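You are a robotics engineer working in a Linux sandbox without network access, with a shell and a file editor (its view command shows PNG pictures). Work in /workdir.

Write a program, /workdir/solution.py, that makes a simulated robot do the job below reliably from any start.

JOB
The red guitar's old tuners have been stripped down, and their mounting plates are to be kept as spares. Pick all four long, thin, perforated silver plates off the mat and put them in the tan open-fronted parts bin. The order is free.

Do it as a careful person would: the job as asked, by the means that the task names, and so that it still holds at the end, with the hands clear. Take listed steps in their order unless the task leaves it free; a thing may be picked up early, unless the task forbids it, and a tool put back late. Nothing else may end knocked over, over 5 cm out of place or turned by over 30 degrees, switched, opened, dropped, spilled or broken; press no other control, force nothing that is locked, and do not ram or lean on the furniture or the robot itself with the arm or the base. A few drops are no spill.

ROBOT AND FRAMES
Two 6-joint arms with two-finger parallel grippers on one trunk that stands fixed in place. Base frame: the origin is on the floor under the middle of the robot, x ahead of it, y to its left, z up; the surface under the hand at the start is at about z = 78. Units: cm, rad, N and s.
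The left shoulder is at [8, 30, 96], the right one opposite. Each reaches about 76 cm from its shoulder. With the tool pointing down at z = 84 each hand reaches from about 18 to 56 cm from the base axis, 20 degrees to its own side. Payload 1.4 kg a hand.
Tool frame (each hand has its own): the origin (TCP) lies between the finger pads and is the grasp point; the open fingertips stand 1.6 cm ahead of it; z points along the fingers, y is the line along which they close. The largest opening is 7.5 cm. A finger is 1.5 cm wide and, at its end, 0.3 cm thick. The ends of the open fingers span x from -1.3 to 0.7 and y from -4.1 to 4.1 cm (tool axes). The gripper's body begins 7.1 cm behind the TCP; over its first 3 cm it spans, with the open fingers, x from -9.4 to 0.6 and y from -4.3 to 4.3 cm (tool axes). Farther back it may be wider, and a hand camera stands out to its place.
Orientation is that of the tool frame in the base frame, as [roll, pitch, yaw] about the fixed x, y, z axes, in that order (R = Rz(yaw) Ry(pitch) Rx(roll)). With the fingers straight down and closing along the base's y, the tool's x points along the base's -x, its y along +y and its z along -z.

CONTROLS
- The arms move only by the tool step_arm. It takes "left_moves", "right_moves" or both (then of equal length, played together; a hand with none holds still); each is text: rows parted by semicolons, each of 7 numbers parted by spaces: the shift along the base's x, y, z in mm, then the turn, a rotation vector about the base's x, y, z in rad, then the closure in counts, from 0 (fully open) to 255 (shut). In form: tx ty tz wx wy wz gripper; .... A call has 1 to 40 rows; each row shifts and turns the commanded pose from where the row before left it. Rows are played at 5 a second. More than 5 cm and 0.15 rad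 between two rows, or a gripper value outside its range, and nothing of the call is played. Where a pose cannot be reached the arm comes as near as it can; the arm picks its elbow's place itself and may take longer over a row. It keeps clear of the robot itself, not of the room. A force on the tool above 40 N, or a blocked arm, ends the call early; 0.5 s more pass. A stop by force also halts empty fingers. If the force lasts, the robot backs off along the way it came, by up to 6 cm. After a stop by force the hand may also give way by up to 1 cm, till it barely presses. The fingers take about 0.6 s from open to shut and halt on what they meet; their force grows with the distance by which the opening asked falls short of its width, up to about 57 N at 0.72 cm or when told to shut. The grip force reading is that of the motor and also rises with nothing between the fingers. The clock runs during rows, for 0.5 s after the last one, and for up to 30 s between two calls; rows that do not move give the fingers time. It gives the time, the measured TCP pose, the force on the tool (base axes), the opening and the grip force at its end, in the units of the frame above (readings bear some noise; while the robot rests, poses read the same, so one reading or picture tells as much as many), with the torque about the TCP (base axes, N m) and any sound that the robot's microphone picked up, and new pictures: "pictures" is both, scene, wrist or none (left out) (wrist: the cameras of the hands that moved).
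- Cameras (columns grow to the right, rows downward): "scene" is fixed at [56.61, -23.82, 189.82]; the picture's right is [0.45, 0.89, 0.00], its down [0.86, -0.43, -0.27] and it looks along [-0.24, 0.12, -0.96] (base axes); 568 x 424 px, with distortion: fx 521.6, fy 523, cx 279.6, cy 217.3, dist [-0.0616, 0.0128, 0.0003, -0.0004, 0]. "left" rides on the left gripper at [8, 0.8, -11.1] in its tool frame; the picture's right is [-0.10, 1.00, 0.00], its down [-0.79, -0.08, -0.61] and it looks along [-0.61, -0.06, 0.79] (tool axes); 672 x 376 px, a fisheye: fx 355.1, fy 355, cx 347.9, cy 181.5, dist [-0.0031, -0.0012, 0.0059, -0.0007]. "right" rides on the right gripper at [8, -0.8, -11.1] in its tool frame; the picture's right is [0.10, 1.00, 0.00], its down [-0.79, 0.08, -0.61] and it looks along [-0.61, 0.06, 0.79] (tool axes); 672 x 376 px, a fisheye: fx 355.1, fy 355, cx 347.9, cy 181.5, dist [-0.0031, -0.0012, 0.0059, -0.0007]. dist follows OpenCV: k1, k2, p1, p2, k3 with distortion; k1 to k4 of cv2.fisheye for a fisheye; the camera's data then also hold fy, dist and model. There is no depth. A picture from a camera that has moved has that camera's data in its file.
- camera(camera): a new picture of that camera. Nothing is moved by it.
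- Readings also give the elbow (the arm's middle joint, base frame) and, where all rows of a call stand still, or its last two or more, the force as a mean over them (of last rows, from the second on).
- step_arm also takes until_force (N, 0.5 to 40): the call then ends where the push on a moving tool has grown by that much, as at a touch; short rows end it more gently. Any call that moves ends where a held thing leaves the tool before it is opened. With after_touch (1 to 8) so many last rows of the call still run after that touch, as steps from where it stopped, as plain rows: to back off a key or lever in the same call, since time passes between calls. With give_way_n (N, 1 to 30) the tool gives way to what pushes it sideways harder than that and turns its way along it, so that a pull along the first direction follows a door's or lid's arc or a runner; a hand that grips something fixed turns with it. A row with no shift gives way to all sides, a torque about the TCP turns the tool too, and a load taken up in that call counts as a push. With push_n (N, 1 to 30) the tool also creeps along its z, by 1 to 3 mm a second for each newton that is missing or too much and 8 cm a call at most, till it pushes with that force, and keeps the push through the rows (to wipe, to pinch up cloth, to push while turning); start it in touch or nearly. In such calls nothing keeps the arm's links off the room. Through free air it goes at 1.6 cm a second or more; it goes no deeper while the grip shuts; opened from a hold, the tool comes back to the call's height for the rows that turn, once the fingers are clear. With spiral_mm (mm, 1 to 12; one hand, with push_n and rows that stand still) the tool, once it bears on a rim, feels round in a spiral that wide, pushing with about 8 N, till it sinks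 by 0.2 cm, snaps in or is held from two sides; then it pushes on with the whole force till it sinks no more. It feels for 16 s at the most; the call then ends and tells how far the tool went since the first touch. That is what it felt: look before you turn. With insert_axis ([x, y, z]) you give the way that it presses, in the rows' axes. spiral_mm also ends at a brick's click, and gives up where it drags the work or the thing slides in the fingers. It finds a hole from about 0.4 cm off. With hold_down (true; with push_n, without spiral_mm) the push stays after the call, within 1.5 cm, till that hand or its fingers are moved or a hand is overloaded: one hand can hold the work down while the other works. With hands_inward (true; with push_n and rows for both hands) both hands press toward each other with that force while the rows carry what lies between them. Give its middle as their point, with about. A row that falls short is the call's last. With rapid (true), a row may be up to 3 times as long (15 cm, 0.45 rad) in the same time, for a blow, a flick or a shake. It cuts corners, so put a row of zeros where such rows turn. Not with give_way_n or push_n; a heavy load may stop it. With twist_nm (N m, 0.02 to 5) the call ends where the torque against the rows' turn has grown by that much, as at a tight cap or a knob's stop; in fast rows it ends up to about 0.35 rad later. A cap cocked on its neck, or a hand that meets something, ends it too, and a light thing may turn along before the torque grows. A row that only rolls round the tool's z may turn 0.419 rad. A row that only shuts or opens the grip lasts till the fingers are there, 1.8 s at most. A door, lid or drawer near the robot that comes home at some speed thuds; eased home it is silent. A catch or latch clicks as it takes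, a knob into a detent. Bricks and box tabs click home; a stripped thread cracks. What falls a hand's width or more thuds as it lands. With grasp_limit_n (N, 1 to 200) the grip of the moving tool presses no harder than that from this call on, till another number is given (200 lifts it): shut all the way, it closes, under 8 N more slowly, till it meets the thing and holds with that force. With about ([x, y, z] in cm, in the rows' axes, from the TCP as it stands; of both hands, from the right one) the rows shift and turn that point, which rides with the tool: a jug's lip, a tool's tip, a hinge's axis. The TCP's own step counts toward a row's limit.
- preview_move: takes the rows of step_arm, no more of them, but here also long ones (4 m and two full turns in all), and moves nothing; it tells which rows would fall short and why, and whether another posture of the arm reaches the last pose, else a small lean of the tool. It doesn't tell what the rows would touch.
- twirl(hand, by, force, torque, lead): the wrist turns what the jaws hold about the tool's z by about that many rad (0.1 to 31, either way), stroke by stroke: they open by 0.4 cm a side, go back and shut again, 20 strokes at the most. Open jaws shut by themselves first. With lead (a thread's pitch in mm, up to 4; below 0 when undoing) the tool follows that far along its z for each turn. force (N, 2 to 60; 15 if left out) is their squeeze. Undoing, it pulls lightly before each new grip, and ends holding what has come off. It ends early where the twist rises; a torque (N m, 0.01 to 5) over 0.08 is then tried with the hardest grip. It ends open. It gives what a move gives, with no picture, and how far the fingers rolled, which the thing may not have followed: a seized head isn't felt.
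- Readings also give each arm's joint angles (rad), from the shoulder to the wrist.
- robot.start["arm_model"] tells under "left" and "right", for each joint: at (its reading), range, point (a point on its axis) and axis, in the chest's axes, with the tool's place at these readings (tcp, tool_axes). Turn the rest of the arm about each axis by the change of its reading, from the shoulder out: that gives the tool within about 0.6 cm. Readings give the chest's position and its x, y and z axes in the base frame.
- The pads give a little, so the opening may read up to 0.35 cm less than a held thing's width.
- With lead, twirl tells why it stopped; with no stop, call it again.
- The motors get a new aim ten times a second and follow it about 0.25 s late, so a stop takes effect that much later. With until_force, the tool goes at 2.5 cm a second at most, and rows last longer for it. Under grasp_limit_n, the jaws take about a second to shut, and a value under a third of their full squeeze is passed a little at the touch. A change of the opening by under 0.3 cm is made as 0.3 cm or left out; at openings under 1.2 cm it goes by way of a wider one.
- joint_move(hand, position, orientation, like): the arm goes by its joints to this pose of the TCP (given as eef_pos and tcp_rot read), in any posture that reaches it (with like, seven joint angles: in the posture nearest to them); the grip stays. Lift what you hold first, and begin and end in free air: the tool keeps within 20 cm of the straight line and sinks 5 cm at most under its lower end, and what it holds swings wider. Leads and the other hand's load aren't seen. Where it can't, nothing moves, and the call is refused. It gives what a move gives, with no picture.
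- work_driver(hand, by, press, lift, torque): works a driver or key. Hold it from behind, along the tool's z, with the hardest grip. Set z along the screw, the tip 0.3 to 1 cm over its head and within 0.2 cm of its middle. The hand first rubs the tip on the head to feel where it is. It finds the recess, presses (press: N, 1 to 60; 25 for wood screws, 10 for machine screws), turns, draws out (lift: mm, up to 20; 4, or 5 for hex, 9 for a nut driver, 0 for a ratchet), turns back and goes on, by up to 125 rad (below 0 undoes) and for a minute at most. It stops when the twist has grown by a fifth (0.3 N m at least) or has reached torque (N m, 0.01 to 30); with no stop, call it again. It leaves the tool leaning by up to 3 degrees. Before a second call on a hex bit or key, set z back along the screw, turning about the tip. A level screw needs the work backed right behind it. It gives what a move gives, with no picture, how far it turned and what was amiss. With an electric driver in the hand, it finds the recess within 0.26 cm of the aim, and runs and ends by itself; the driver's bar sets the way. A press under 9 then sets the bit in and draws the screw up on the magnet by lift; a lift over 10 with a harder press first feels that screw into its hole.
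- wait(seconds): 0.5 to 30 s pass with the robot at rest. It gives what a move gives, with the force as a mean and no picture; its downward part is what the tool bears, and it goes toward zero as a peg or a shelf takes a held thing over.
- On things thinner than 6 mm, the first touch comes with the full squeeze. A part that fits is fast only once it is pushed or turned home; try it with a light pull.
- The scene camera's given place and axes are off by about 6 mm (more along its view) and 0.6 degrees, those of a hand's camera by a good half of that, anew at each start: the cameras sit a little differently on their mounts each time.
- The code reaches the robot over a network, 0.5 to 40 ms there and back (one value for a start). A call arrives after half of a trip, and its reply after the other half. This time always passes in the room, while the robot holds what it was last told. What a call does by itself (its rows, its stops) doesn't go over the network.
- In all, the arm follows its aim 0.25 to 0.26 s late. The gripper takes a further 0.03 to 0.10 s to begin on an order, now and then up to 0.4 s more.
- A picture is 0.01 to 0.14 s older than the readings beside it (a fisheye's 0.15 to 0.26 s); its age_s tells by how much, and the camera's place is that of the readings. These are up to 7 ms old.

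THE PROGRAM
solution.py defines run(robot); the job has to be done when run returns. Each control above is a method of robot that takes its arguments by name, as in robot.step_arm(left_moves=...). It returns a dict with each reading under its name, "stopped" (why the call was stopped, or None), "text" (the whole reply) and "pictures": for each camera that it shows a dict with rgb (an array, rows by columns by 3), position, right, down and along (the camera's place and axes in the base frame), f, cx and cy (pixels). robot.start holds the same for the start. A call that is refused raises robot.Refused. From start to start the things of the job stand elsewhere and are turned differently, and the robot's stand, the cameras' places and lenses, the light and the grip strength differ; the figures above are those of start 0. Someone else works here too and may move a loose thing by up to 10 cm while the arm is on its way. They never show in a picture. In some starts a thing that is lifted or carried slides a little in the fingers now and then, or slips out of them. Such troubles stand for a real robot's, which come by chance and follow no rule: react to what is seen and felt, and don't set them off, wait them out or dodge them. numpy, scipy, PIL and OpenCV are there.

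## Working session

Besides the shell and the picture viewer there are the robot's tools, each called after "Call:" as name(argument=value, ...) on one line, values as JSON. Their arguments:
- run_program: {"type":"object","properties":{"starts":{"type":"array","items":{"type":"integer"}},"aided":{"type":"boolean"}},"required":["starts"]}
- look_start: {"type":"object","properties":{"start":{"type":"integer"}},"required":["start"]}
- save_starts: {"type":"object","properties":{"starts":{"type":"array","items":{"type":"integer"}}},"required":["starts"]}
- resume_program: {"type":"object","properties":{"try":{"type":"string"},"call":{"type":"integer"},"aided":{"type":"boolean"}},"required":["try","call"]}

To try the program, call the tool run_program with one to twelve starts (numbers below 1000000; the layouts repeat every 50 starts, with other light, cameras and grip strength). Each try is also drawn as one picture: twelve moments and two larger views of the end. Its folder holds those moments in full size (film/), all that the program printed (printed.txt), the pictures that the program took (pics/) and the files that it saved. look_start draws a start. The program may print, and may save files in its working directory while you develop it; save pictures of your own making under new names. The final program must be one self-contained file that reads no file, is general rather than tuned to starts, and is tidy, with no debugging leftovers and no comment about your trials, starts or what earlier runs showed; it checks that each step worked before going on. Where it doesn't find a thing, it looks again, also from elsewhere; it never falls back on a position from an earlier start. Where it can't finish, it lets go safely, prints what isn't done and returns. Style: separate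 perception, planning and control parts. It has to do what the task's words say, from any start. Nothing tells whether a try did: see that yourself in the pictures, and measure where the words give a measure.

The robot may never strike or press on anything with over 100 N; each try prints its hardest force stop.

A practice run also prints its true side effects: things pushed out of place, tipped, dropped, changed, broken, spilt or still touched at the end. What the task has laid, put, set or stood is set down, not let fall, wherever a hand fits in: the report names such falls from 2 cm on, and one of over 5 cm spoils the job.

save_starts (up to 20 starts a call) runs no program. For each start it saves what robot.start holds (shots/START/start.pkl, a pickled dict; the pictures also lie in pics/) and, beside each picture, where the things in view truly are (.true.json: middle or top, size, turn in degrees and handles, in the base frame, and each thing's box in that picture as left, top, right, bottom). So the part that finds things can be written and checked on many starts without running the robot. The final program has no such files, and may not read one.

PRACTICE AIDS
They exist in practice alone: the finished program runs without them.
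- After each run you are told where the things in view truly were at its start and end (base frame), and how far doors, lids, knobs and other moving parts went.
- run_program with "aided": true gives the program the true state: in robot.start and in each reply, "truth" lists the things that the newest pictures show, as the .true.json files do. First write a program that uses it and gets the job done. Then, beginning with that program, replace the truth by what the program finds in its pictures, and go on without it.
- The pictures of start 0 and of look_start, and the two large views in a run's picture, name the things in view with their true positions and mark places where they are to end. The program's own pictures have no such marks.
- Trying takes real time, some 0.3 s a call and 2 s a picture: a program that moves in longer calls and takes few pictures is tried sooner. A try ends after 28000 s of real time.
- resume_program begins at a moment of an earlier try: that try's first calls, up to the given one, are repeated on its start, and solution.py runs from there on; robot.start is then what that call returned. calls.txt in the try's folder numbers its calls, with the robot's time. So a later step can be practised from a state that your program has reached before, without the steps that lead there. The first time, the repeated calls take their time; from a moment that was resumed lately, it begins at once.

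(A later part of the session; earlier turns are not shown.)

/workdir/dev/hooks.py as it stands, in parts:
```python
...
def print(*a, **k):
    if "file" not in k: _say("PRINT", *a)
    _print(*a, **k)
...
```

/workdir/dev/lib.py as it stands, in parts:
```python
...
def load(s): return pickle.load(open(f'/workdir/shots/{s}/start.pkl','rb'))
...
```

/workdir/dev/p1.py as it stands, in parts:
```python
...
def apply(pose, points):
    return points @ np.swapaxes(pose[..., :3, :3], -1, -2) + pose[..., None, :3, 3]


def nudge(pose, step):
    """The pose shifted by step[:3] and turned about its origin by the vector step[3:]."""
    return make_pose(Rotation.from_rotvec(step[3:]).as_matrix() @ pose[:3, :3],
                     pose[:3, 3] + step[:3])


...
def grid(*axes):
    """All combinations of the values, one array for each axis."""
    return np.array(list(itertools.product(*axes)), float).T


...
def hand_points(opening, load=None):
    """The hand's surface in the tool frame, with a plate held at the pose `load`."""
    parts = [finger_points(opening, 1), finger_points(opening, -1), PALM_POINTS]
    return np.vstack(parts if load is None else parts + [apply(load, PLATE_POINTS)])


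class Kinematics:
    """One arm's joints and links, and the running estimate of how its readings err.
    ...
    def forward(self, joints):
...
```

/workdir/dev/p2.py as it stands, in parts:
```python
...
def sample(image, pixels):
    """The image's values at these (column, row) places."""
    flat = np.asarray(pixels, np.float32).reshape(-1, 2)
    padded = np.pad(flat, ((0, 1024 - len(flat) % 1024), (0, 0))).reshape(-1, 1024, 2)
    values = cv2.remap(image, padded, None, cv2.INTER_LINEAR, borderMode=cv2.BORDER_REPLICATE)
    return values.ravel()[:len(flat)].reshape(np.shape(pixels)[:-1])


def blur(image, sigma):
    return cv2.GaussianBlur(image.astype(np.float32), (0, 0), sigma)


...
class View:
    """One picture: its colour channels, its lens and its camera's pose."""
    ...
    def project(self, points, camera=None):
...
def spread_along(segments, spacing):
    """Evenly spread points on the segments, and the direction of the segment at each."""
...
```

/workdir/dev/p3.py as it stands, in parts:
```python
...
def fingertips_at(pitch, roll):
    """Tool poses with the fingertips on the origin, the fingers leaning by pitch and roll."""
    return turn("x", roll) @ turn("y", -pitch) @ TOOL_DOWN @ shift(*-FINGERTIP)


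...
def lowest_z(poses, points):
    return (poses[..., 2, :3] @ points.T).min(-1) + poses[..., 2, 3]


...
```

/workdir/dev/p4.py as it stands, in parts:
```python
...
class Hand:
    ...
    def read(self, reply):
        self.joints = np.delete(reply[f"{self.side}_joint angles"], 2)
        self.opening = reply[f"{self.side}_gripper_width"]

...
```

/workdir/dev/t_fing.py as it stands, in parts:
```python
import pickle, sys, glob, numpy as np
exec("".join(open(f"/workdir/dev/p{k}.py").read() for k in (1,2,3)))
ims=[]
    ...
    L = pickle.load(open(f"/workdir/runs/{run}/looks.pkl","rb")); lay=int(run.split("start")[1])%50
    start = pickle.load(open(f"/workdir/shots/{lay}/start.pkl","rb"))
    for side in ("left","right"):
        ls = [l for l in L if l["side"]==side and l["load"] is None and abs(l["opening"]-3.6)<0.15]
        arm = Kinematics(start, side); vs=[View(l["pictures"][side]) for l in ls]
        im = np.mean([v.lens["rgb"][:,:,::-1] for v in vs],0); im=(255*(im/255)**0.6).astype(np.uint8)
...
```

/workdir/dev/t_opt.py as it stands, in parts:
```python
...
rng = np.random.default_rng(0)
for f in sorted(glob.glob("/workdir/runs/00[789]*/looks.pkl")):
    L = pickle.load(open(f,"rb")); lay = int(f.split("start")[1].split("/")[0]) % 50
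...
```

View /workdir/dev/a.png

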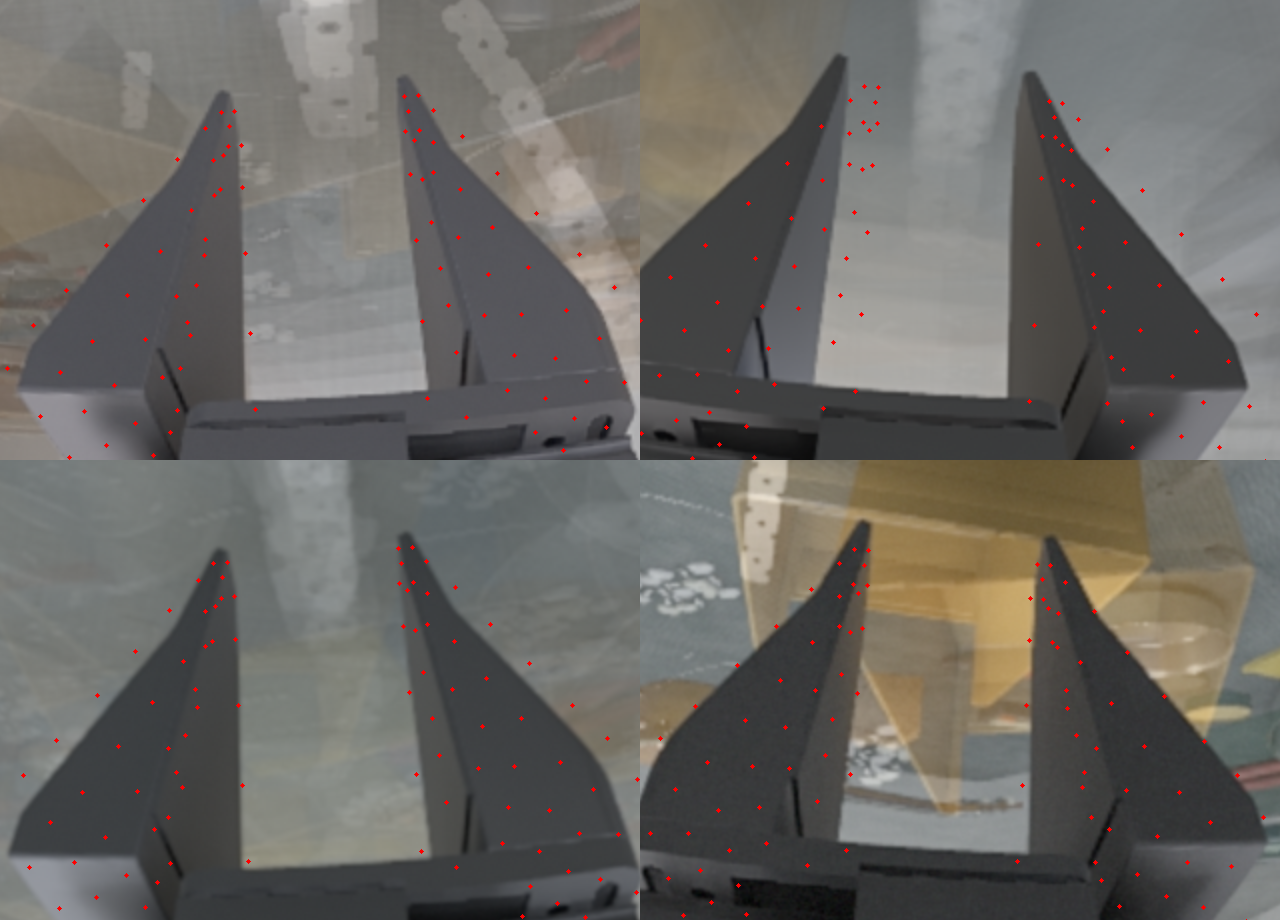

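```bash
cd /workdir && cat > dev/t_fing2.py <<'E'
import pickle, sys, glob, numpy as np
exec("".join(open(f"/workdir/dev/p{k}.py").read() for k in (1,2,3)))
np.set_printoptions(precision=2, suppress=True, linewidth=200)
H=[]
for f in sorted(glob.glob("/workdir/runs/00[789]*/looks.pkl")):
    L = pickle.load(open(f,"rb")); lay=int(f.split("start")[1].split("/")[0])%50
    start = pickle.load(open(f"/workdir/shots/{lay}/start.pkl","rb"))
    for side in ("left","right"):
        arm = Kinematics(start, side); groups=[]
        ls = [l for l in L if l["side"]==side and l["load"] is None]
        ls.append(dict(pictures=start["pictures"], joints=np.delete(start[f"{side}_joint angles"],2), opening=start[f"{side}_gripper_width"]))
        for w in (0,3.6,7.5):
            g=[l for l in ls if abs(l["opening"]-w)<0.15][:10]
            if not g: continue
            vs=[View(l["pictures"][side]) for l in g]
            mount = np.linalg.inv(arm.forward(g[0]["joints"]))@vs[0].camera
            grads=np.array([np.gradient(blur(np.log(v.grey),0.8)) for v in vs]) # n,2,h,w
            T=[np.mean(np.minimum(np.abs(grads[:,1]*np.cos(a)+grads[:,0]*np.sin(a)),9)**0.5,0).astype(np.float32) for a in np.arange(8)*np.pi/8]
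            vs[0].camera=mount
            groups.append(dict(view=vs[0], w=np.mean([l["opening"] for l in g]), T=T, n=len(g), mean=np.mean([v.lens["rgb"] for v in vs],0).astype(np.uint8)))
        H.append((lay,side,groups))
# model: outer polyline (x,y,z)*4, inner rear edge (x,z)*2
m0=np.array([0.6,0.3,1.6, 0.6,0.8,-0.8, 0.6,2.15,-4.2, -0.3,1.0, -5.0,-3.0])
def segs(m):
    o=m[:9].reshape(3,3); return [(o[0],o[1],7),(o[1],o[2],12),((m[11],0,m[12]),(m[9],0,m[10]),10),((o[0,0],0.1,o[0,2]),(o[0,0],o[0,1]-0.1,o[0,2]),2)]
def edges(m,w):
    P=[];Tn=[]
    for a,b,n in segs(m):
        a,b=np.array(a,float),np.array(b,float); t=(np.arange(n)+.5)/n
        P.append(a+t[:,None]*(b-a)); Tn.append(np.tile(b-a,(n,1)))
    P=np.vstack(P)+(0,w/2,0);Tn=np.vstack(Tn)
    keep=np.ones(len(P),bool)
    if w<1: keep[19:]=False
    P,Tn=P[keep],Tn[keep]
    return np.vstack([P,P*(1,-1,1)]),np.vstack([Tn,Tn*(1,-1,1)])
def pix(g,m,e):
    P,Tn=edges(m,g["w"]); cam=nudge(g["view"].camera,e)
    p=g["view"].project(P,cam); t=g["view"].project(P+0.01*Tn,cam)-p
    return p, t[:,::-1]*(-1,1)/np.linalg.norm(t,axis=1,keepdims=True)
def strength(g,p,n):
    k=np.round(np.arctan2(n[:,1],n[:,0])/(np.pi/8)).astype(int)%8; out=np.zeros(p.shape[:-1])
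    for j in set(k): out[...,k==j]=sample(g["T"][j],p[...,k==j,:])
    return out
S=grid(*[np.arange(-1,1.01,0.1)]*3).T
def search(groups,m):
    sc=0
    for g in groups:
        P,_=edges(m,g["w"]); _,n=pix(g,m,np.zeros(6))
        sc=sc+strength(g,g["view"].project(P[None]-S[:,None]),n).mean(1)*g["n"]**.5
    return np.r_[S[np.argmax(sc)],0,0,0]
m=m0.copy(); E=np.array([search(g,m) for _,_,g in H])
for it,reach in enumerate((6,5,4,3,3,2,2)):
    if it==3: E=np.array([search(g,m) for _,_,g in H])
    obs=[]
    for h,(_,_,groups) in enumerate(H):
        for g in groups:
            p,n=pix(g,m,E[h]); st=np.arange(-reach,reach+.1,.25)
            s=strength(g,p[None]+st[:,None,None]*n[None],n); k=s.argmax(0)
            obs.append((h,g,p+st[k][:,None]*n,n,(k>0)*(k<len(st)-1)*min(1,g["n"]/3)**.5))
    def res(x):
        mm,EE=x[:13],x[13:].reshape(-1,6)
        r=[((pix(g,mm,EE[h])[0]-q)*n).sum(1)*w for h,g,q,n,w in obs]
        return np.concatenate(r+[(EE/np.r_[[.25]*3,[.004]*3]).ravel(), (mm-m0)*np.r_[1,1,1,1,1,1,1,1,1,1,9,1,9]])
    from scipy.sparse import lil_matrix
    x0=np.r_[m,E.ravel()]; r0=res(x0); J=lil_matrix((len(r0),len(x0))); J[:,:13]=1; i=0
    for h,g,q,n,w in obs: J[i:i+len(q),13+6*h:19+6*h]=1; i+=len(q)
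    for k in range(E.size): J[i+k,13+k]=1
    r=least_squares(res,x0,jac_sparsity=J,loss="soft_l1",max_nfev=8,x_scale=np.r_[[1]*13,np.tile([1,1,1,.03,.03,.03],len(H))])
    m,E=r.x[:13],r.x[13:].reshape(-1,6); print(m, np.median(np.abs(r.fun[:i])).round(2))
print("mean",E.mean(0),"std",E[:,:3].std(0), np.degrees(E[:,3:].std(0)))
for (lay,side,_),e in zip(H,E): print(lay,side[0],e[:3],end=" | ")
pickle.dump((m,{(l,s):e for (l,s,_),e in zip(H,E)}),open("/workdir/dev/fing.pkl","wb"))
ims=[]
for h in range(0,len(H),3):
    g=[g for g in H[h][2] if g["w"]>3][0]; im=(255*(g["mean"][:,:,::-1]/255)**.6).astype(np.uint8)
    for u in pix(g,m,E[h])[0]: cv2.circle(im,tuple(int(round(x)) for x in u),1,(0,0,255),-1)
    ims.append(im[100:330,190:510])
cv2.imwrite("/workdir/dev/a.png", np.vstack([np.hstack(ims[k:k+4]) for k in range(0,12,4)]))
E
time python3 dev/t_fing2.py
```

```text
[ 0.69  0.23  1.5   0.69  0.73 -1.17  0.72  2.72 -6.03 -1.23  1.01 -3.32 -3.09] 0.39
[ 0.69  0.23  1.49  0.68  0.73 -1.2   0.93  0.82 -1.7  -1.18  1.01 -3.49 -3.04] 0.44
[ 0.68  0.24  1.51  0.72  0.71 -1.22  1.52  1.15 -3.17 -1.16  1.   -3.48 -3.  ] 0.39
[ 0.68  0.24  1.49  0.67  0.76 -1.32  2.43  1.46 -5.3  -1.16  1.   -3.45 -3.04] 0.39
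[ 0.68  0.24  1.51  0.69  0.77 -1.44  3.59  1.82 -7.77 -1.17  1.   -3.44 -3.01] 0.42
[ 0.69  0.23  1.48  0.7   0.78 -1.45  3.08  1.62 -6.62 -1.16  1.   -3.42 -3.01] 0.3
[ 0.7   0.23  1.47  0.7   0.78 -1.48  2.63  1.43 -5.61 -1.14  1.   -3.41 -3.  ] 0.29
mean [-0.01  0.06 -0.03 -0.    0.    0.  ] std [0.26 0.28 0.36] [0.29 0.19 0.24]
14 l [-0.55 -0.01  0.19] | 14 r [-0.12  0.46  0.14] | 13 l [-0.03 -0.53  0.31] | 13 r [ 0.18 -0.03  0.32] | 15 l [-0.49  0.08  0.03] | 15 r [ 0.22  0.16 -0.39] | 18 l [ 0.19  0.   -0.13] | 18 r [-0.3   0.12  0.08] | 19 l [0.24 0.15 0.03] | 19 r [ 0.23  0.07 -0.12] | 4 l [-0.02 -0.11  0.15] | 4 r [-0.02 -0.69 -0.18] | 0 l [-0.39  0.2   0.2 ] | 0 r [-0.   0.1  0.1] | 1 l [-0.09  0.07  0.3 ] | 1 r [-0.16  0.05 -0.26] | 10 l [-0.26 -0.41  0.27] | 10 r [ 0.39 -0.02 -0.34] | 11 l [ 0.01 -0.28  0.36] | 11 r [ 0.55  0.42 -0.92] | 12 l [-0.47 -0.33  0.5 ] | 12 r [-0.26  0.14  0.35] | 2 l [0.02 0.18 0.1 ] | 2 r [ 0.14 -0.2  -0.04] | 3 l [0.06 0.15 0.1 ] | 3 r [-0.37  0.65  0.76] | 5 l [ 0.28  0.31 -0.47] | 5 r [-0.07  0.12 -0.17] | 6 l [ 0.35  0.13 -0.49] | 6 r [-0.2   0.72 -0.09] | 7 l [-0.05  0.17  0.25] | 7 r [ 0.26  0.36 -0.87] | 8 l [-0.04 -0.16 -0.51] | 8 r [ 0.27  0.02 -0.5 ] | 9 l [ 0.24  0.05 -0.14] | 9 r [-0.13 -0.05  0.04] | 
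real	0m24.453s
user	0m22.804s
sys	0m1.963s
```

View /workdir/dev/a.png

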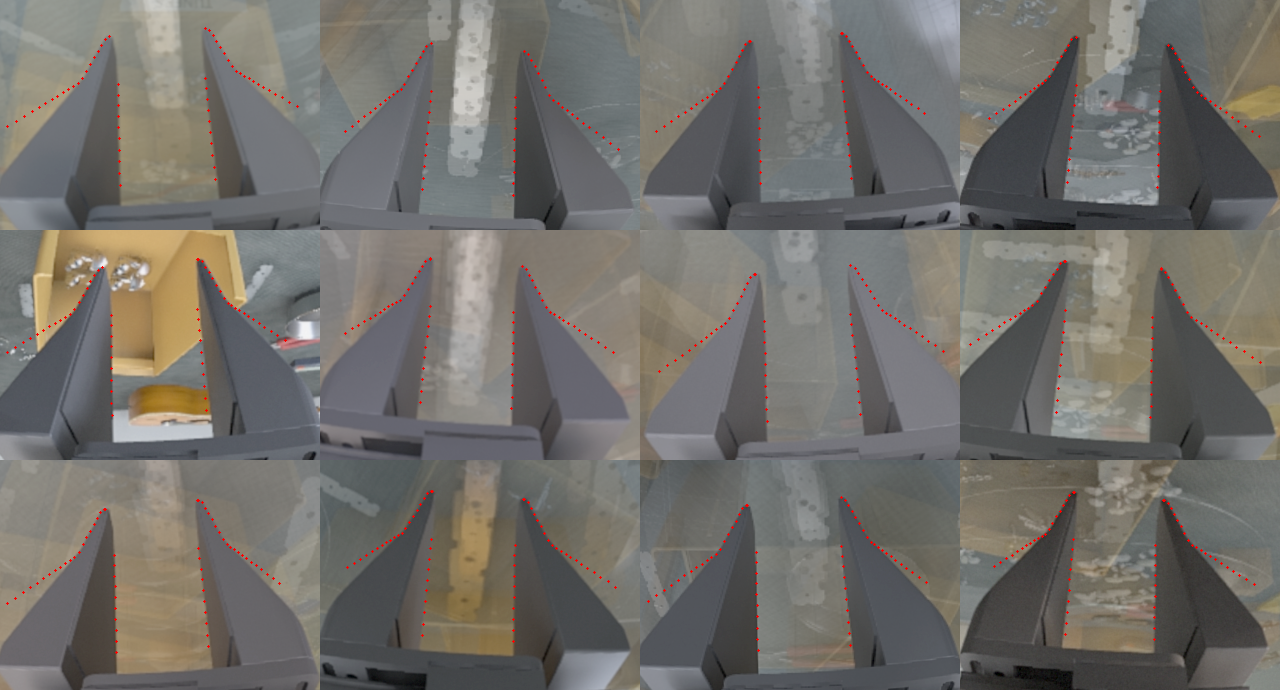

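```bash
cd /workdir && sed -i 's/^m0=np.array(.*/m0=np.array([0.7,0.24,1.5, 0.7,0.73,-1.2, 0.7,2.1,-4.7, -1.16,1.0, -3.45,-3.0])/; s/np.r_\[1,1,1,1,1,1,1,1,1,1,9,1,9\]/np.r_[1,1,1,1,1,1,30,1,300,1,99,1,99]/' dev/t_fing2.py && python3 dev/t_fing2.py
```

```text
[ 0.65  0.24  1.53  0.69  0.72 -1.2   0.71  2.16 -4.7  -1.19  1.   -3.51 -3.  ] 0.41
[ 0.67  0.24  1.5   0.71  0.71 -1.21  0.71  2.16 -4.7  -1.18  1.   -3.52 -3.  ] 0.4
[ 0.66  0.24  1.51  0.71  0.71 -1.21  0.71  2.16 -4.7  -1.18  1.   -3.51 -3.  ] 0.4
[ 0.66  0.24  1.49  0.7   0.71 -1.23  0.71  2.15 -4.7  -1.17  1.   -3.43 -3.  ] 0.34
[ 0.67  0.24  1.49  0.7   0.72 -1.23  0.71  2.17 -4.7  -1.16  1.   -3.44 -3.  ] 0.34
[ 0.68  0.24  1.5   0.71  0.71 -1.22  0.7   2.17 -4.7  -1.14  1.   -3.42 -3.  ] 0.28
[ 0.68  0.24  1.48  0.71  0.72 -1.21  0.7   2.18 -4.7  -1.14  1.   -3.41 -3.  ] 0.27
mean [-0.01  0.07 -0.04  0.    0.    0.  ] std [0.27 0.26 0.4 ] [0.17 0.17 0.34]
14 l [-0.5  -0.06  0.24] | 14 r [-0.15  0.47  0.15] | 13 l [ 0.06 -0.34  0.28] | 13 r [ 0.12 -0.05  0.18] | 15 l [-0.52  0.24  0.01] | 15 r [ 0.21  0.22 -0.48] | 18 l [ 0.17  0.04 -0.13] | 18 r [-0.3   0.13  0.18] | 19 l [0.17 0.09 0.03] | 19 r [ 0.05 -0.19  0.05] | 4 l [-0.03  0.05  0.37] | 4 r [-0.01 -0.66 -0.14] | 0 l [-0.35  0.13  0.28] | 0 r [-0.01  0.1   0.01] | 1 l [-0.03  0.11  0.4 ] | 1 r [-0.13  0.11 -0.3 ] | 10 l [-0.27 -0.35  0.28] | 10 r [ 0.52  0.16 -0.59] | 11 l [-0.06 -0.19  0.14] | 11 r [ 0.55  0.39 -0.99] | 12 l [-0.48 -0.31  0.59] | 12 r [-0.27  0.24  0.41] | 2 l [0.06 0.17 0.13] | 2 r [ 0.15 -0.18 -0.02] | 3 l [0.11 0.09 0.02] | 3 r [-0.4   0.63  0.92] | 5 l [ 0.3   0.31 -0.49] | 5 r [-0.09  0.09 -0.21] | 6 l [ 0.31  0.13 -0.61] | 6 r [-0.17  0.65 -0.09] | 7 l [-0.07  0.16  0.16] | 7 r [ 0.31  0.3  -0.85] | 8 l [-0.   -0.17 -0.55] |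 8 r [ 0.31  0.02 -0.46] | 9 l [ 0.23  0.04 -0.17] | 9 r [-0.23 -0.13 -0.1 ] | 
```

View /workdir/dev/a.png

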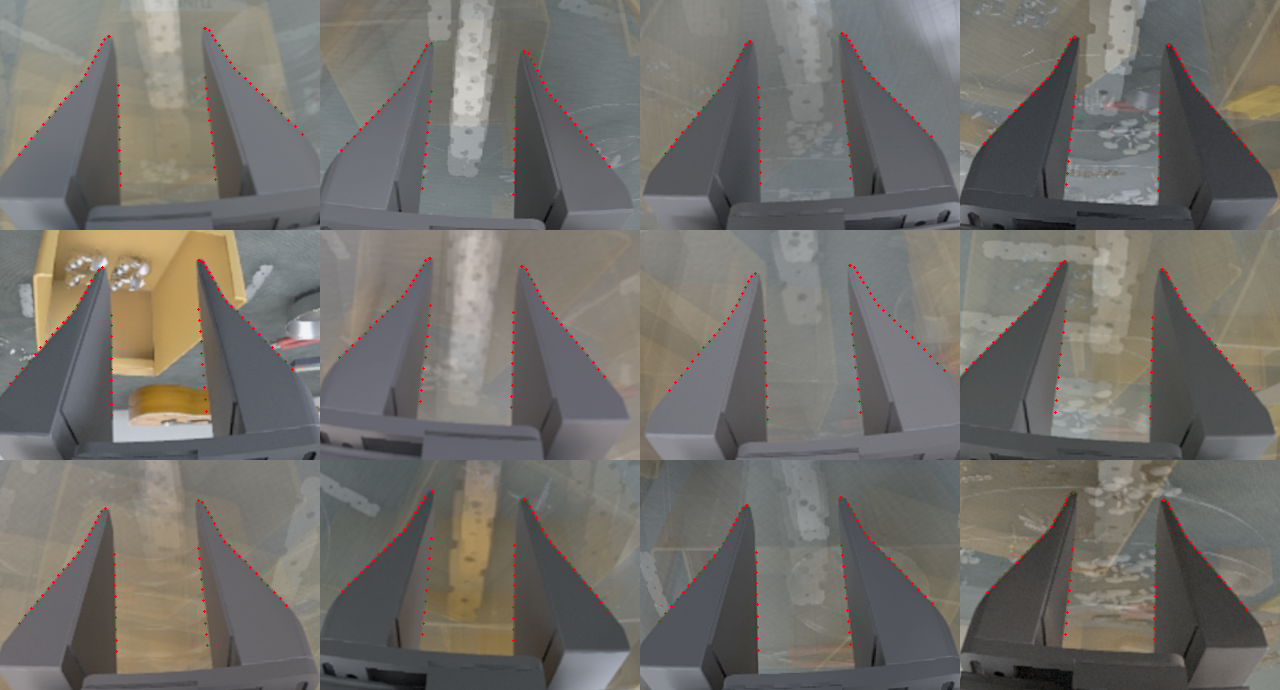

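```bash
cd /workdir && python3 - <<'E'
s=open("dev/t_fing2.py").read()
s=s.replace("-3.45,-3.0])","-3.45,-3.0, 0.7,0.0,0.7,-5.75])")
s=s.replace(",(o[0,0],o[0,1]-0.1,o[0,2]),2)]",",(o[0,0],o[0,1]-0.1,o[0,2]),2),((m[13],m[14],-5.5),(m[13],m[14],0.5),10),((m[15],0.4,m[16]),(m[15],2.2,m[16]),6)]")
s=s.replace("keep[19:]=False","keep[19:41]=False").replace("13]","17]").replace("x[13:]","x[17:]").replace("13+","17+").replace("19+6*h","23+6*h").replace("[1]*13","[1]*17").replace("1,99,1,99]","1,99,1,99,30,1,30,1]").replace("m[17]","m[13]")
s=s.replace("range(0,len(H),3)","[1,2,11,16,17,18,19,20,21,27,29,31]")
open("dev/t_fing2.py","w").write(s)
E
python3 dev/t_fing2.py
```

```text
[ 0.61  0.24  1.5   0.64  0.72 -1.22  0.64  2.17 -4.7  -1.25  1.   -3.56 -3.    0.81  0.01  2.64 -7.28] 0.58
[ 0.69  0.23  1.49  0.69  0.71 -1.19  0.64  2.2  -4.7  -1.21  1.   -3.58 -3.    0.89  0.01  3.16 -7.63] 0.58
[ 0.68  0.23  1.5   0.69  0.71 -1.19  0.64  2.19 -4.7  -1.19  1.   -3.58 -3.    0.92  0.01  2.93 -7.48] 0.53
[ 0.62  0.24  1.48  0.64  0.71 -1.21  0.63  2.17 -4.7  -1.22  1.   -3.5  -3.    0.91  0.    3.01 -7.64] 0.4
[ 0.62  0.24  1.49  0.64  0.71 -1.22  0.61  2.19 -4.7  -1.22  1.   -3.51 -3.    0.92  0.    3.13 -7.73] 0.4
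[ 0.61  0.24  1.47  0.62  0.71 -1.22  0.61  2.18 -4.7  -1.22  1.   -3.47 -3.    0.92  0.    3.04 -7.68] 0.29
[ 0.61  0.24  1.46  0.63  0.71 -1.23  0.6   2.18 -4.7  -1.22  1.   -3.45 -3.    0.92  0.    3.04 -7.68] 0.28
mean [-0.1   0.06 -0.06 -0.    0.    0.  ] std [0.26 0.26 0.43] [0.17 0.17 0.31]
14 l [-0.58 -0.05  0.12] | 14 r [-0.29  0.47  0.29] | 13 l [-0.04 -0.37  0.31] | 13 r [ 0.02 -0.04  0.11] | 15 l [-0.6   0.19  0.16] | 15 r [ 0.12  0.23 -0.59] | 18 l [ 0.09  0.03 -0.22] | 18 r [-0.32 -0.04  0.31] | 19 l [0.   0.13 0.24] | 19 r [-0.02 -0.17  0.02] | 4 l [-0.11  0.04  0.39] | 4 r [-0.08 -0.67 -0.29] | 0 l [-0.44  0.14  0.26] | 0 r [-0.11  0.15  0.1 ] | 1 l [-0.05  0.2   0.22] | 1 r [-0.23  0.09 -0.37] | 10 l [-0.34 -0.32  0.23] | 10 r [ 0.4   0.11 -0.52] | 11 l [-0.16 -0.23  0.11] | 11 r [ 0.47  0.42 -1.07] | 12 l [-0.55 -0.32  0.4 ] | 12 r [-0.38  0.25  0.44] | 2 l [-0.03  0.21  0.11] | 2 r [ 0.08 -0.21 -0.12] | 3 l [-0.04  0.11  0.21] | 3 r [-0.47  0.58  0.81] | 5 l [ 0.2   0.26 -0.54] | 5 r [-0.15  0.06 -0.49] | 6 l [ 0.22  0.14 -0.6 ] | 6 r [-0.31  0.65  0.09] | 7 l [-0.2   0.15  0.38] | 7 r [ 0.18  0.28 -0.98] | 8 l [-0.11 -0.18 -0.52] | 8 r [ 0.26  0.06 -0.66] | 9 l [ 0.16  0.02 -0.24] | 9 r [-0.32 -0.08 -0.15] | 
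```

View /workdir/dev/a.png

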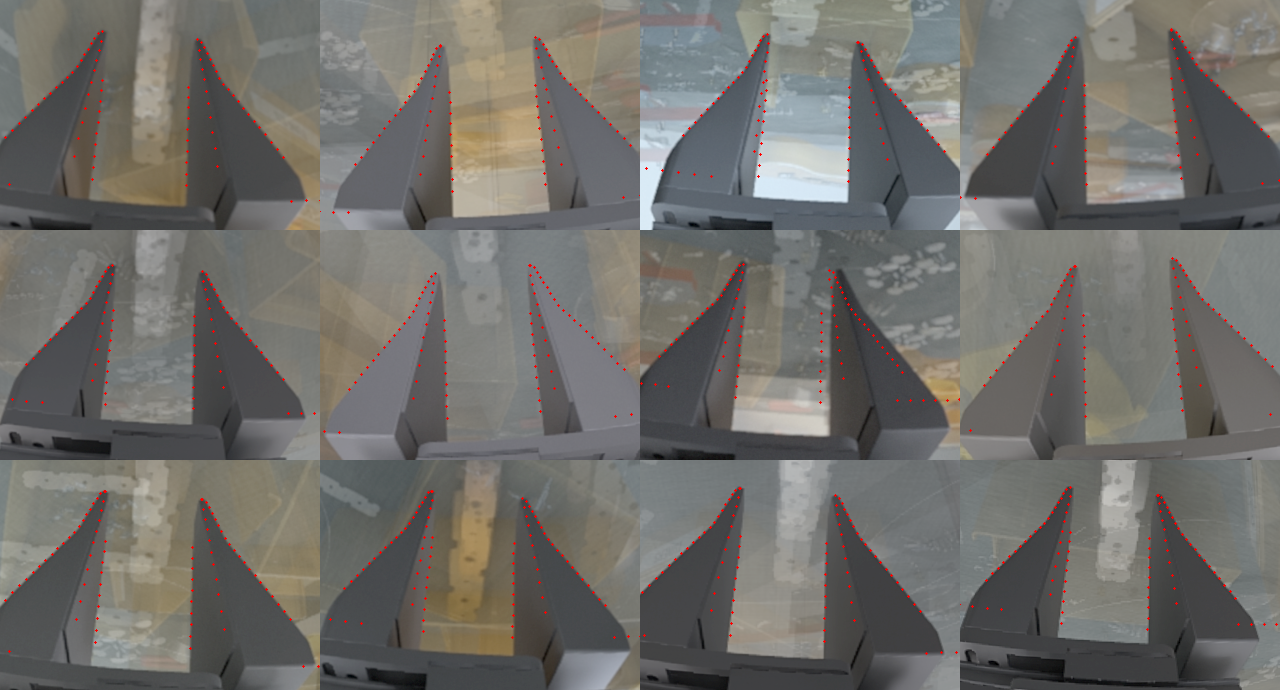

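```bash
cd /workdir && cat > dev/t_fing3.py <<'E'
import pickle, sys, glob, numpy as np, time
exec("".join(open(f"/workdir/dev/p{k}.py").read() for k in (1,2,3)))
np.set_printoptions(precision=2, suppress=True, linewidth=200)
FINGER_EDGES = spread_along([
    ((0.68, 0.24, 1.5), (0.7, 0.71, -1.22)), ((0.7, 0.71, -1.22), (0.7, 2.18, -4.7)),
    ((0.68, 0.0, 1.5), (0.68, 0.24, 1.5)), ((0.95, 0.0, 0.5), (0.95, 0.0, -5.0)),
    ((-1.15, 0.0, 1.0), (-3.42, 0.0, -3.0))], 0.45)
MOUNT_SHIFTS = grid(np.arange(-1.0, 1.01, 0.08), np.arange(-1.0, 1.01, 0.08), np.arange(-2.0, 2.01, 0.2)).T
def fpts(tool, opening):
    points, tangents = FINGER_EDGES
    return [apply(tool, np.vstack([ends, ends * (1, -1, 1)])) for ends in (points + (0, opening / 2, 0), points + (0, opening / 2, 0) + 0.01 * tangents)]
def ev(view, tool, opening):
    points, onward = fpts(tool, opening)
    along = view.project(onward) - view.project(points)
    normals = 1.2 * along[:, ::-1] * (-1, 1) / np.linalg.norm(along, axis=1, keepdims=True)
    pixels = view.project(points - (MOUNT_SHIFTS @ view.camera[:3, :3].T)[:, None])
    light = np.log(view.grey)
    return np.sqrt(np.minimum(np.abs(sample(light, pixels + normals) - sample(light, pixels - normals)), 0.3)).sum(1)
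prior = -0.5 * ((MOUNT_SHIFTS / (0.3, 0.3, 0.6)) ** 2).sum(1) * float(sys.argv[1])
ims=[]; D=[]
for f in sorted(glob.glob("/workdir/runs/00[789]*/looks.pkl")):
    L = pickle.load(open(f,"rb")); lay=int(f.split("start")[1].split("/")[0])%50
    start = pickle.load(open(f"/workdir/shots/{lay}/start.pkl","rb"))
    for side in ("left","right"):
        arm = Kinematics(start, side)
        ls = [dict(pictures=start["pictures"], joints=np.delete(start[f"{side}_joint angles"],2), opening=start[f"{side}_gripper_width"])]
        ls += [l for l in L if l["side"]==side and l["load"] is None][:8]
        vs=[View(l["pictures"][side]) for l in ls]
        t=time.process_time()
        E=np.cumsum([ev(v, arm.forward(l["joints"]), l["opening"]) for v,l in zip(vs,ls)],0)+prior
        b=MOUNT_SHIFTS[E.argmax(1)]; D.append([b[min(k,len(b)-1)]-b[-1] for k in range(4)])
        print(lay, side[0], len(ls), b[0], b[1], b[-1], "<<<" if np.abs(b[1]-b[-1])[:2].max()>0.1 else "")
        if (lay,side[0]) in [(11,"l"),(11,"r"),(3,"r"),(7,"r"),(4,"r"),(6,"r"),(18,"r"),(5,"r")]:
            im=(255*(np.mean([v.lens["rgb"] for v,l in zip(vs,ls) if 3<l["opening"]<4],0)[:,:,::-1]/255)**.6).astype(np.uint8)
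            for u in vs[1].project(fpts(arm.forward(ls[1]["joints"]), ls[1]["opening"])[0]-vs[1].camera[:3,:3]@b[-1]): cv2.circle(im,tuple(int(round(x)) for x in u),1,(0,0,255),-1)
            ims.append(im[100:330,190:510])
print(np.sqrt((np.array(D)**2).mean(0)), (time.process_time()-t)/len(ls))
cv2.imwrite("/workdir/dev/a.png", np.vstack([np.hstack(ims[k:k+4]) for k in range(0,8,4)]))
E
python3 dev/t_fing3.py 0.5
```

```text
14 l 9 [-0.04  0.36  0.2 ] [0.04 0.28 0.4 ] [0.04 0.2  0.6 ] 
14 r 8 [0.52 0.12 0.2 ] [0.52 0.12 0.2 ] [0.44 0.12 0.2 ] 
13 l 9 [-0.6   0.04 -0.2 ] [-0.6  -0.12  0.2 ] [-0.52 -0.2   0.4 ] 
13 r 8 [-0.04 -0.2  -0.2 ] [-0.04 -0.36  0.2 ] [ 0.04 -0.28 -0.  ] 
15 l 9 [0.28 0.28 0.2 ] [0.28 0.36 0.2 ] [0.28 0.36 0.4 ] 
15 r 5 [ 0.2   0.12 -0.4 ] [ 0.2   0.12 -0.4 ] [ 0.28  0.12 -0.4 ] 
18 l 9 [ 0.04  0.04 -0.4 ] [ 0.04  0.04 -0.4 ] [ 0.04 -0.04 -0.2 ] 
18 r 8 [0.04 0.12 0.2 ] [-0.04  0.04  0.4 ] [0.04 0.04 0.2 ] 
19 l 9 [ 0.12 -0.2  -0.2 ] [ 0.04 -0.12 -0.2 ] [ 0.04 -0.2  -0.2 ] 
19 r 9 [-0.28 -0.12 -0.2 ] [-0.28 -0.04 -0.4 ] [-0.2  -0.12 -0.2 ] 
4 l 9 [-0.04 -0.12 -0.  ] [ 0.04 -0.2   0.2 ] [ 0.04 -0.2   0.2 ] 
4 r 5 [-0.68  0.12 -0.4 ] [-0.68  0.12 -0.4 ] [-0.68  0.12 -0.4 ] 
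0 l 2 [0.36 0.2  0.4 ] [0.28 0.12 0.6 ] [0.28 0.12 0.6 ] 
0 r 9 [ 0.2  -0.04 -0.  ] [ 0.2  -0.04  0.2 ] [ 0.12  0.04 -0.  ] 
1 l 5 [-0.04 -0.12 -0.  ] [ 0.04 -0.12 -0.  ] [ 0.04 -0.28  0.4 ] <<<
1 r 9 [ 0.04  0.28 -0.2 ] [ 0.04  0.28 -0.2 ] [ 0.04  0.36 -0.4 ] 
10 l 5 [-0.2  0.2 -0. ] [-0.28  0.2  -0.  ] [-0.28  0.2  -0.  ] 
10 r 9 [-0.04 -0.04 -0.8 ] [ 0.04 -0.04 -0.8 ] [ 0.04 -0.04 -0.4 ] 
11 l 9 [-0.36 -0.04 -0.  ] [-0.36 -0.12  0.2 ] [-0.36 -0.04  0.2 ] 
11 r 8 [0.2 0.2 0.2] [0.2  0.12 0.4 ] [0.2  0.12 0.4 ] 
12 l 9 [-0.28  0.2   0.6 ] [-0.28  0.12  0.8 ] [-0.2   0.04  1.  ] 
12 r 8 [0.2  0.12 0.4 ] [0.2  0.04 0.4 ] [ 0.2  -0.04  0.6 ] 
2 l 8 [ 0.2  -0.04 -0.  ] [ 0.2  -0.12  0.2 ] [ 0.12 -0.12  0.4 ] 
2 r 8 [-0.12 -0.04 -0.2 ] [-0.12 -0.12 -0.  ] [-0.2  -0.04 -0.2 ] 
3 l 9 [ 0.12 -0.12 -0.2 ] [ 0.12 -0.12 -0.2 ] [ 0.2  -0.12 -0.2 ] 
3 r 9 [ 0.6  -0.04  0.8 ] [ 0.6  -0.12  0.8 ] [ 0.6  -0.12  1.  ] 
5 l 9 [ 0.2   0.04 -0.6 ] [ 0.2   0.12 -0.8 ] [ 0.28  0.04 -0.6 ] 
5 r 8 [ 0.2  0.2 -0.2] [ 0.2  0.2 -0.2] [ 0.04  0.2  -0.  ] <<<
6 l 8 [ 0.04  0.04 -0.6 ] [ 0.04  0.12 -0.6 ] [ 0.12  0.12 -0.8 ] 
6 r 9 [ 0.6   0.28 -0.  ] [ 0.68  0.28 -0.  ] [ 0.6   0.28 -0.  ] 
7 l 8 [ 0.12 -0.04 -0.  ] [ 0.12 -0.04 -0.  ] [ 0.2  -0.12  0.2 ] 
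7 r 8 [ 0.44  0.36 -0.8 ] [ 0.36  0.44 -1.  ] [ 0.36  0.36 -0.8 ] 
8 l 9 [-0.2   0.36 -0.4 ] [-0.2   0.36 -0.4 ] [-0.2   0.36 -0.4 ] 
8 r 8 [-0.04  0.2  -0.8 ] [ 0.04  0.04 -0.6 ] [ 0.04  0.12 -0.6 ] 
9 l 9 [-0.04  0.04 -0.6 ] [-0.04  0.04 -0.6 ] [-0.04 -0.04 -0.2 ] 
9 r 3 [ 0.04  0.28 -0.2 ] [ 0.04  0.28 -0.2 ] [ 0.04  0.28 -0.2 ] 
[[0.07 0.08 0.23]
 [0.06 0.06 0.19]
 [0.04 0.05 0.19]
 [0.04 0.05 0.23]] 0.0764313733333329
```

View /workdir/dev/a.png

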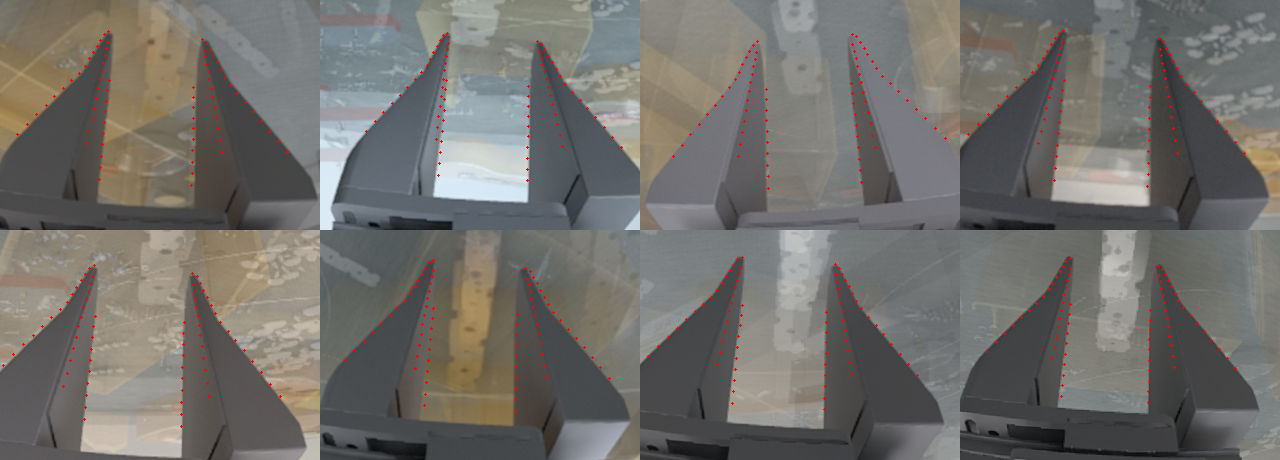

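```bash
cd /workdir
sed -i 's/^ims=\[\]; D=\[\]/ims=[]; D=[]; M={}/; s/^        print(lay, side\[0\], len.*/        M[lay,side]=np.linalg.inv(arm.forward(ls[0]["joints"]))[:3,:3]@vs[0].camera[:3,:3]@b[-1]/' dev/t_fing3.py && cat >> dev/t_fing3.py <<'E'
import re
rows=[]
for f in sorted(glob.glob("/workdir/runs/00[789]*/log.txt")):
    lay=int(f.split("start")[1].split("/")[0])%50; cur=None; stage=False
    for line in open(f):
        if "STAGE" in line: stage=True
        m=re.search(r"TOUCH (\w+) .* pitch (-?\d+) roll (-?\d+)",line)
        if m: cur=None if stage or "rake" in line else (m[1],float(m[2]),float(m[3])); stage=False
        m=re.search(r"pressed h(-?[\d.]+)",line)
        if m and cur:
            P=fingertips_at(np.radians(cur[1]),np.radians(cur[2]))
            tipz=float(m[1])-lowest_z(P,hand_points(3.6))   # height of FINGERTIP
            if cur[2]==0: rows.append((cur[1],tipz,tipz-(P[:3,:3]@M[lay,cur[0]])[2]))
            cur=None
rows=np.array(rows)
for p in np.unique(rows[:,0]):
    r=rows[rows[:,0]==p]; print(p,len(r),"raw",r[:,1].mean().round(2),r[:,1].std().round(2),"corrected",r[:,2].mean().round(2),r[:,2].std().round(2))
E
python3 dev/t_fing3.py 0.5 | tail -9
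```

```text
 [0.04 0.05 0.19]
 [0.04 0.05 0.23]] 0.07099186666666668
-8.0 4 raw -0.26 0.44 corrected -0.19 0.15
-0.0 11 raw -0.14 0.38 corrected -0.23 0.15
8.0 10 raw 0.03 0.36 corrected -0.13 0.18
16.0 21 raw -0.05 0.18 corrected -0.04 0.13
25.0 8 raw 0.06 0.25 corrected 0.11 0.07
33.0 12 raw 0.38 0.12 corrected 0.21 0.11
40.0 6 raw 0.32 0.2 corrected 0.38 0.1
```

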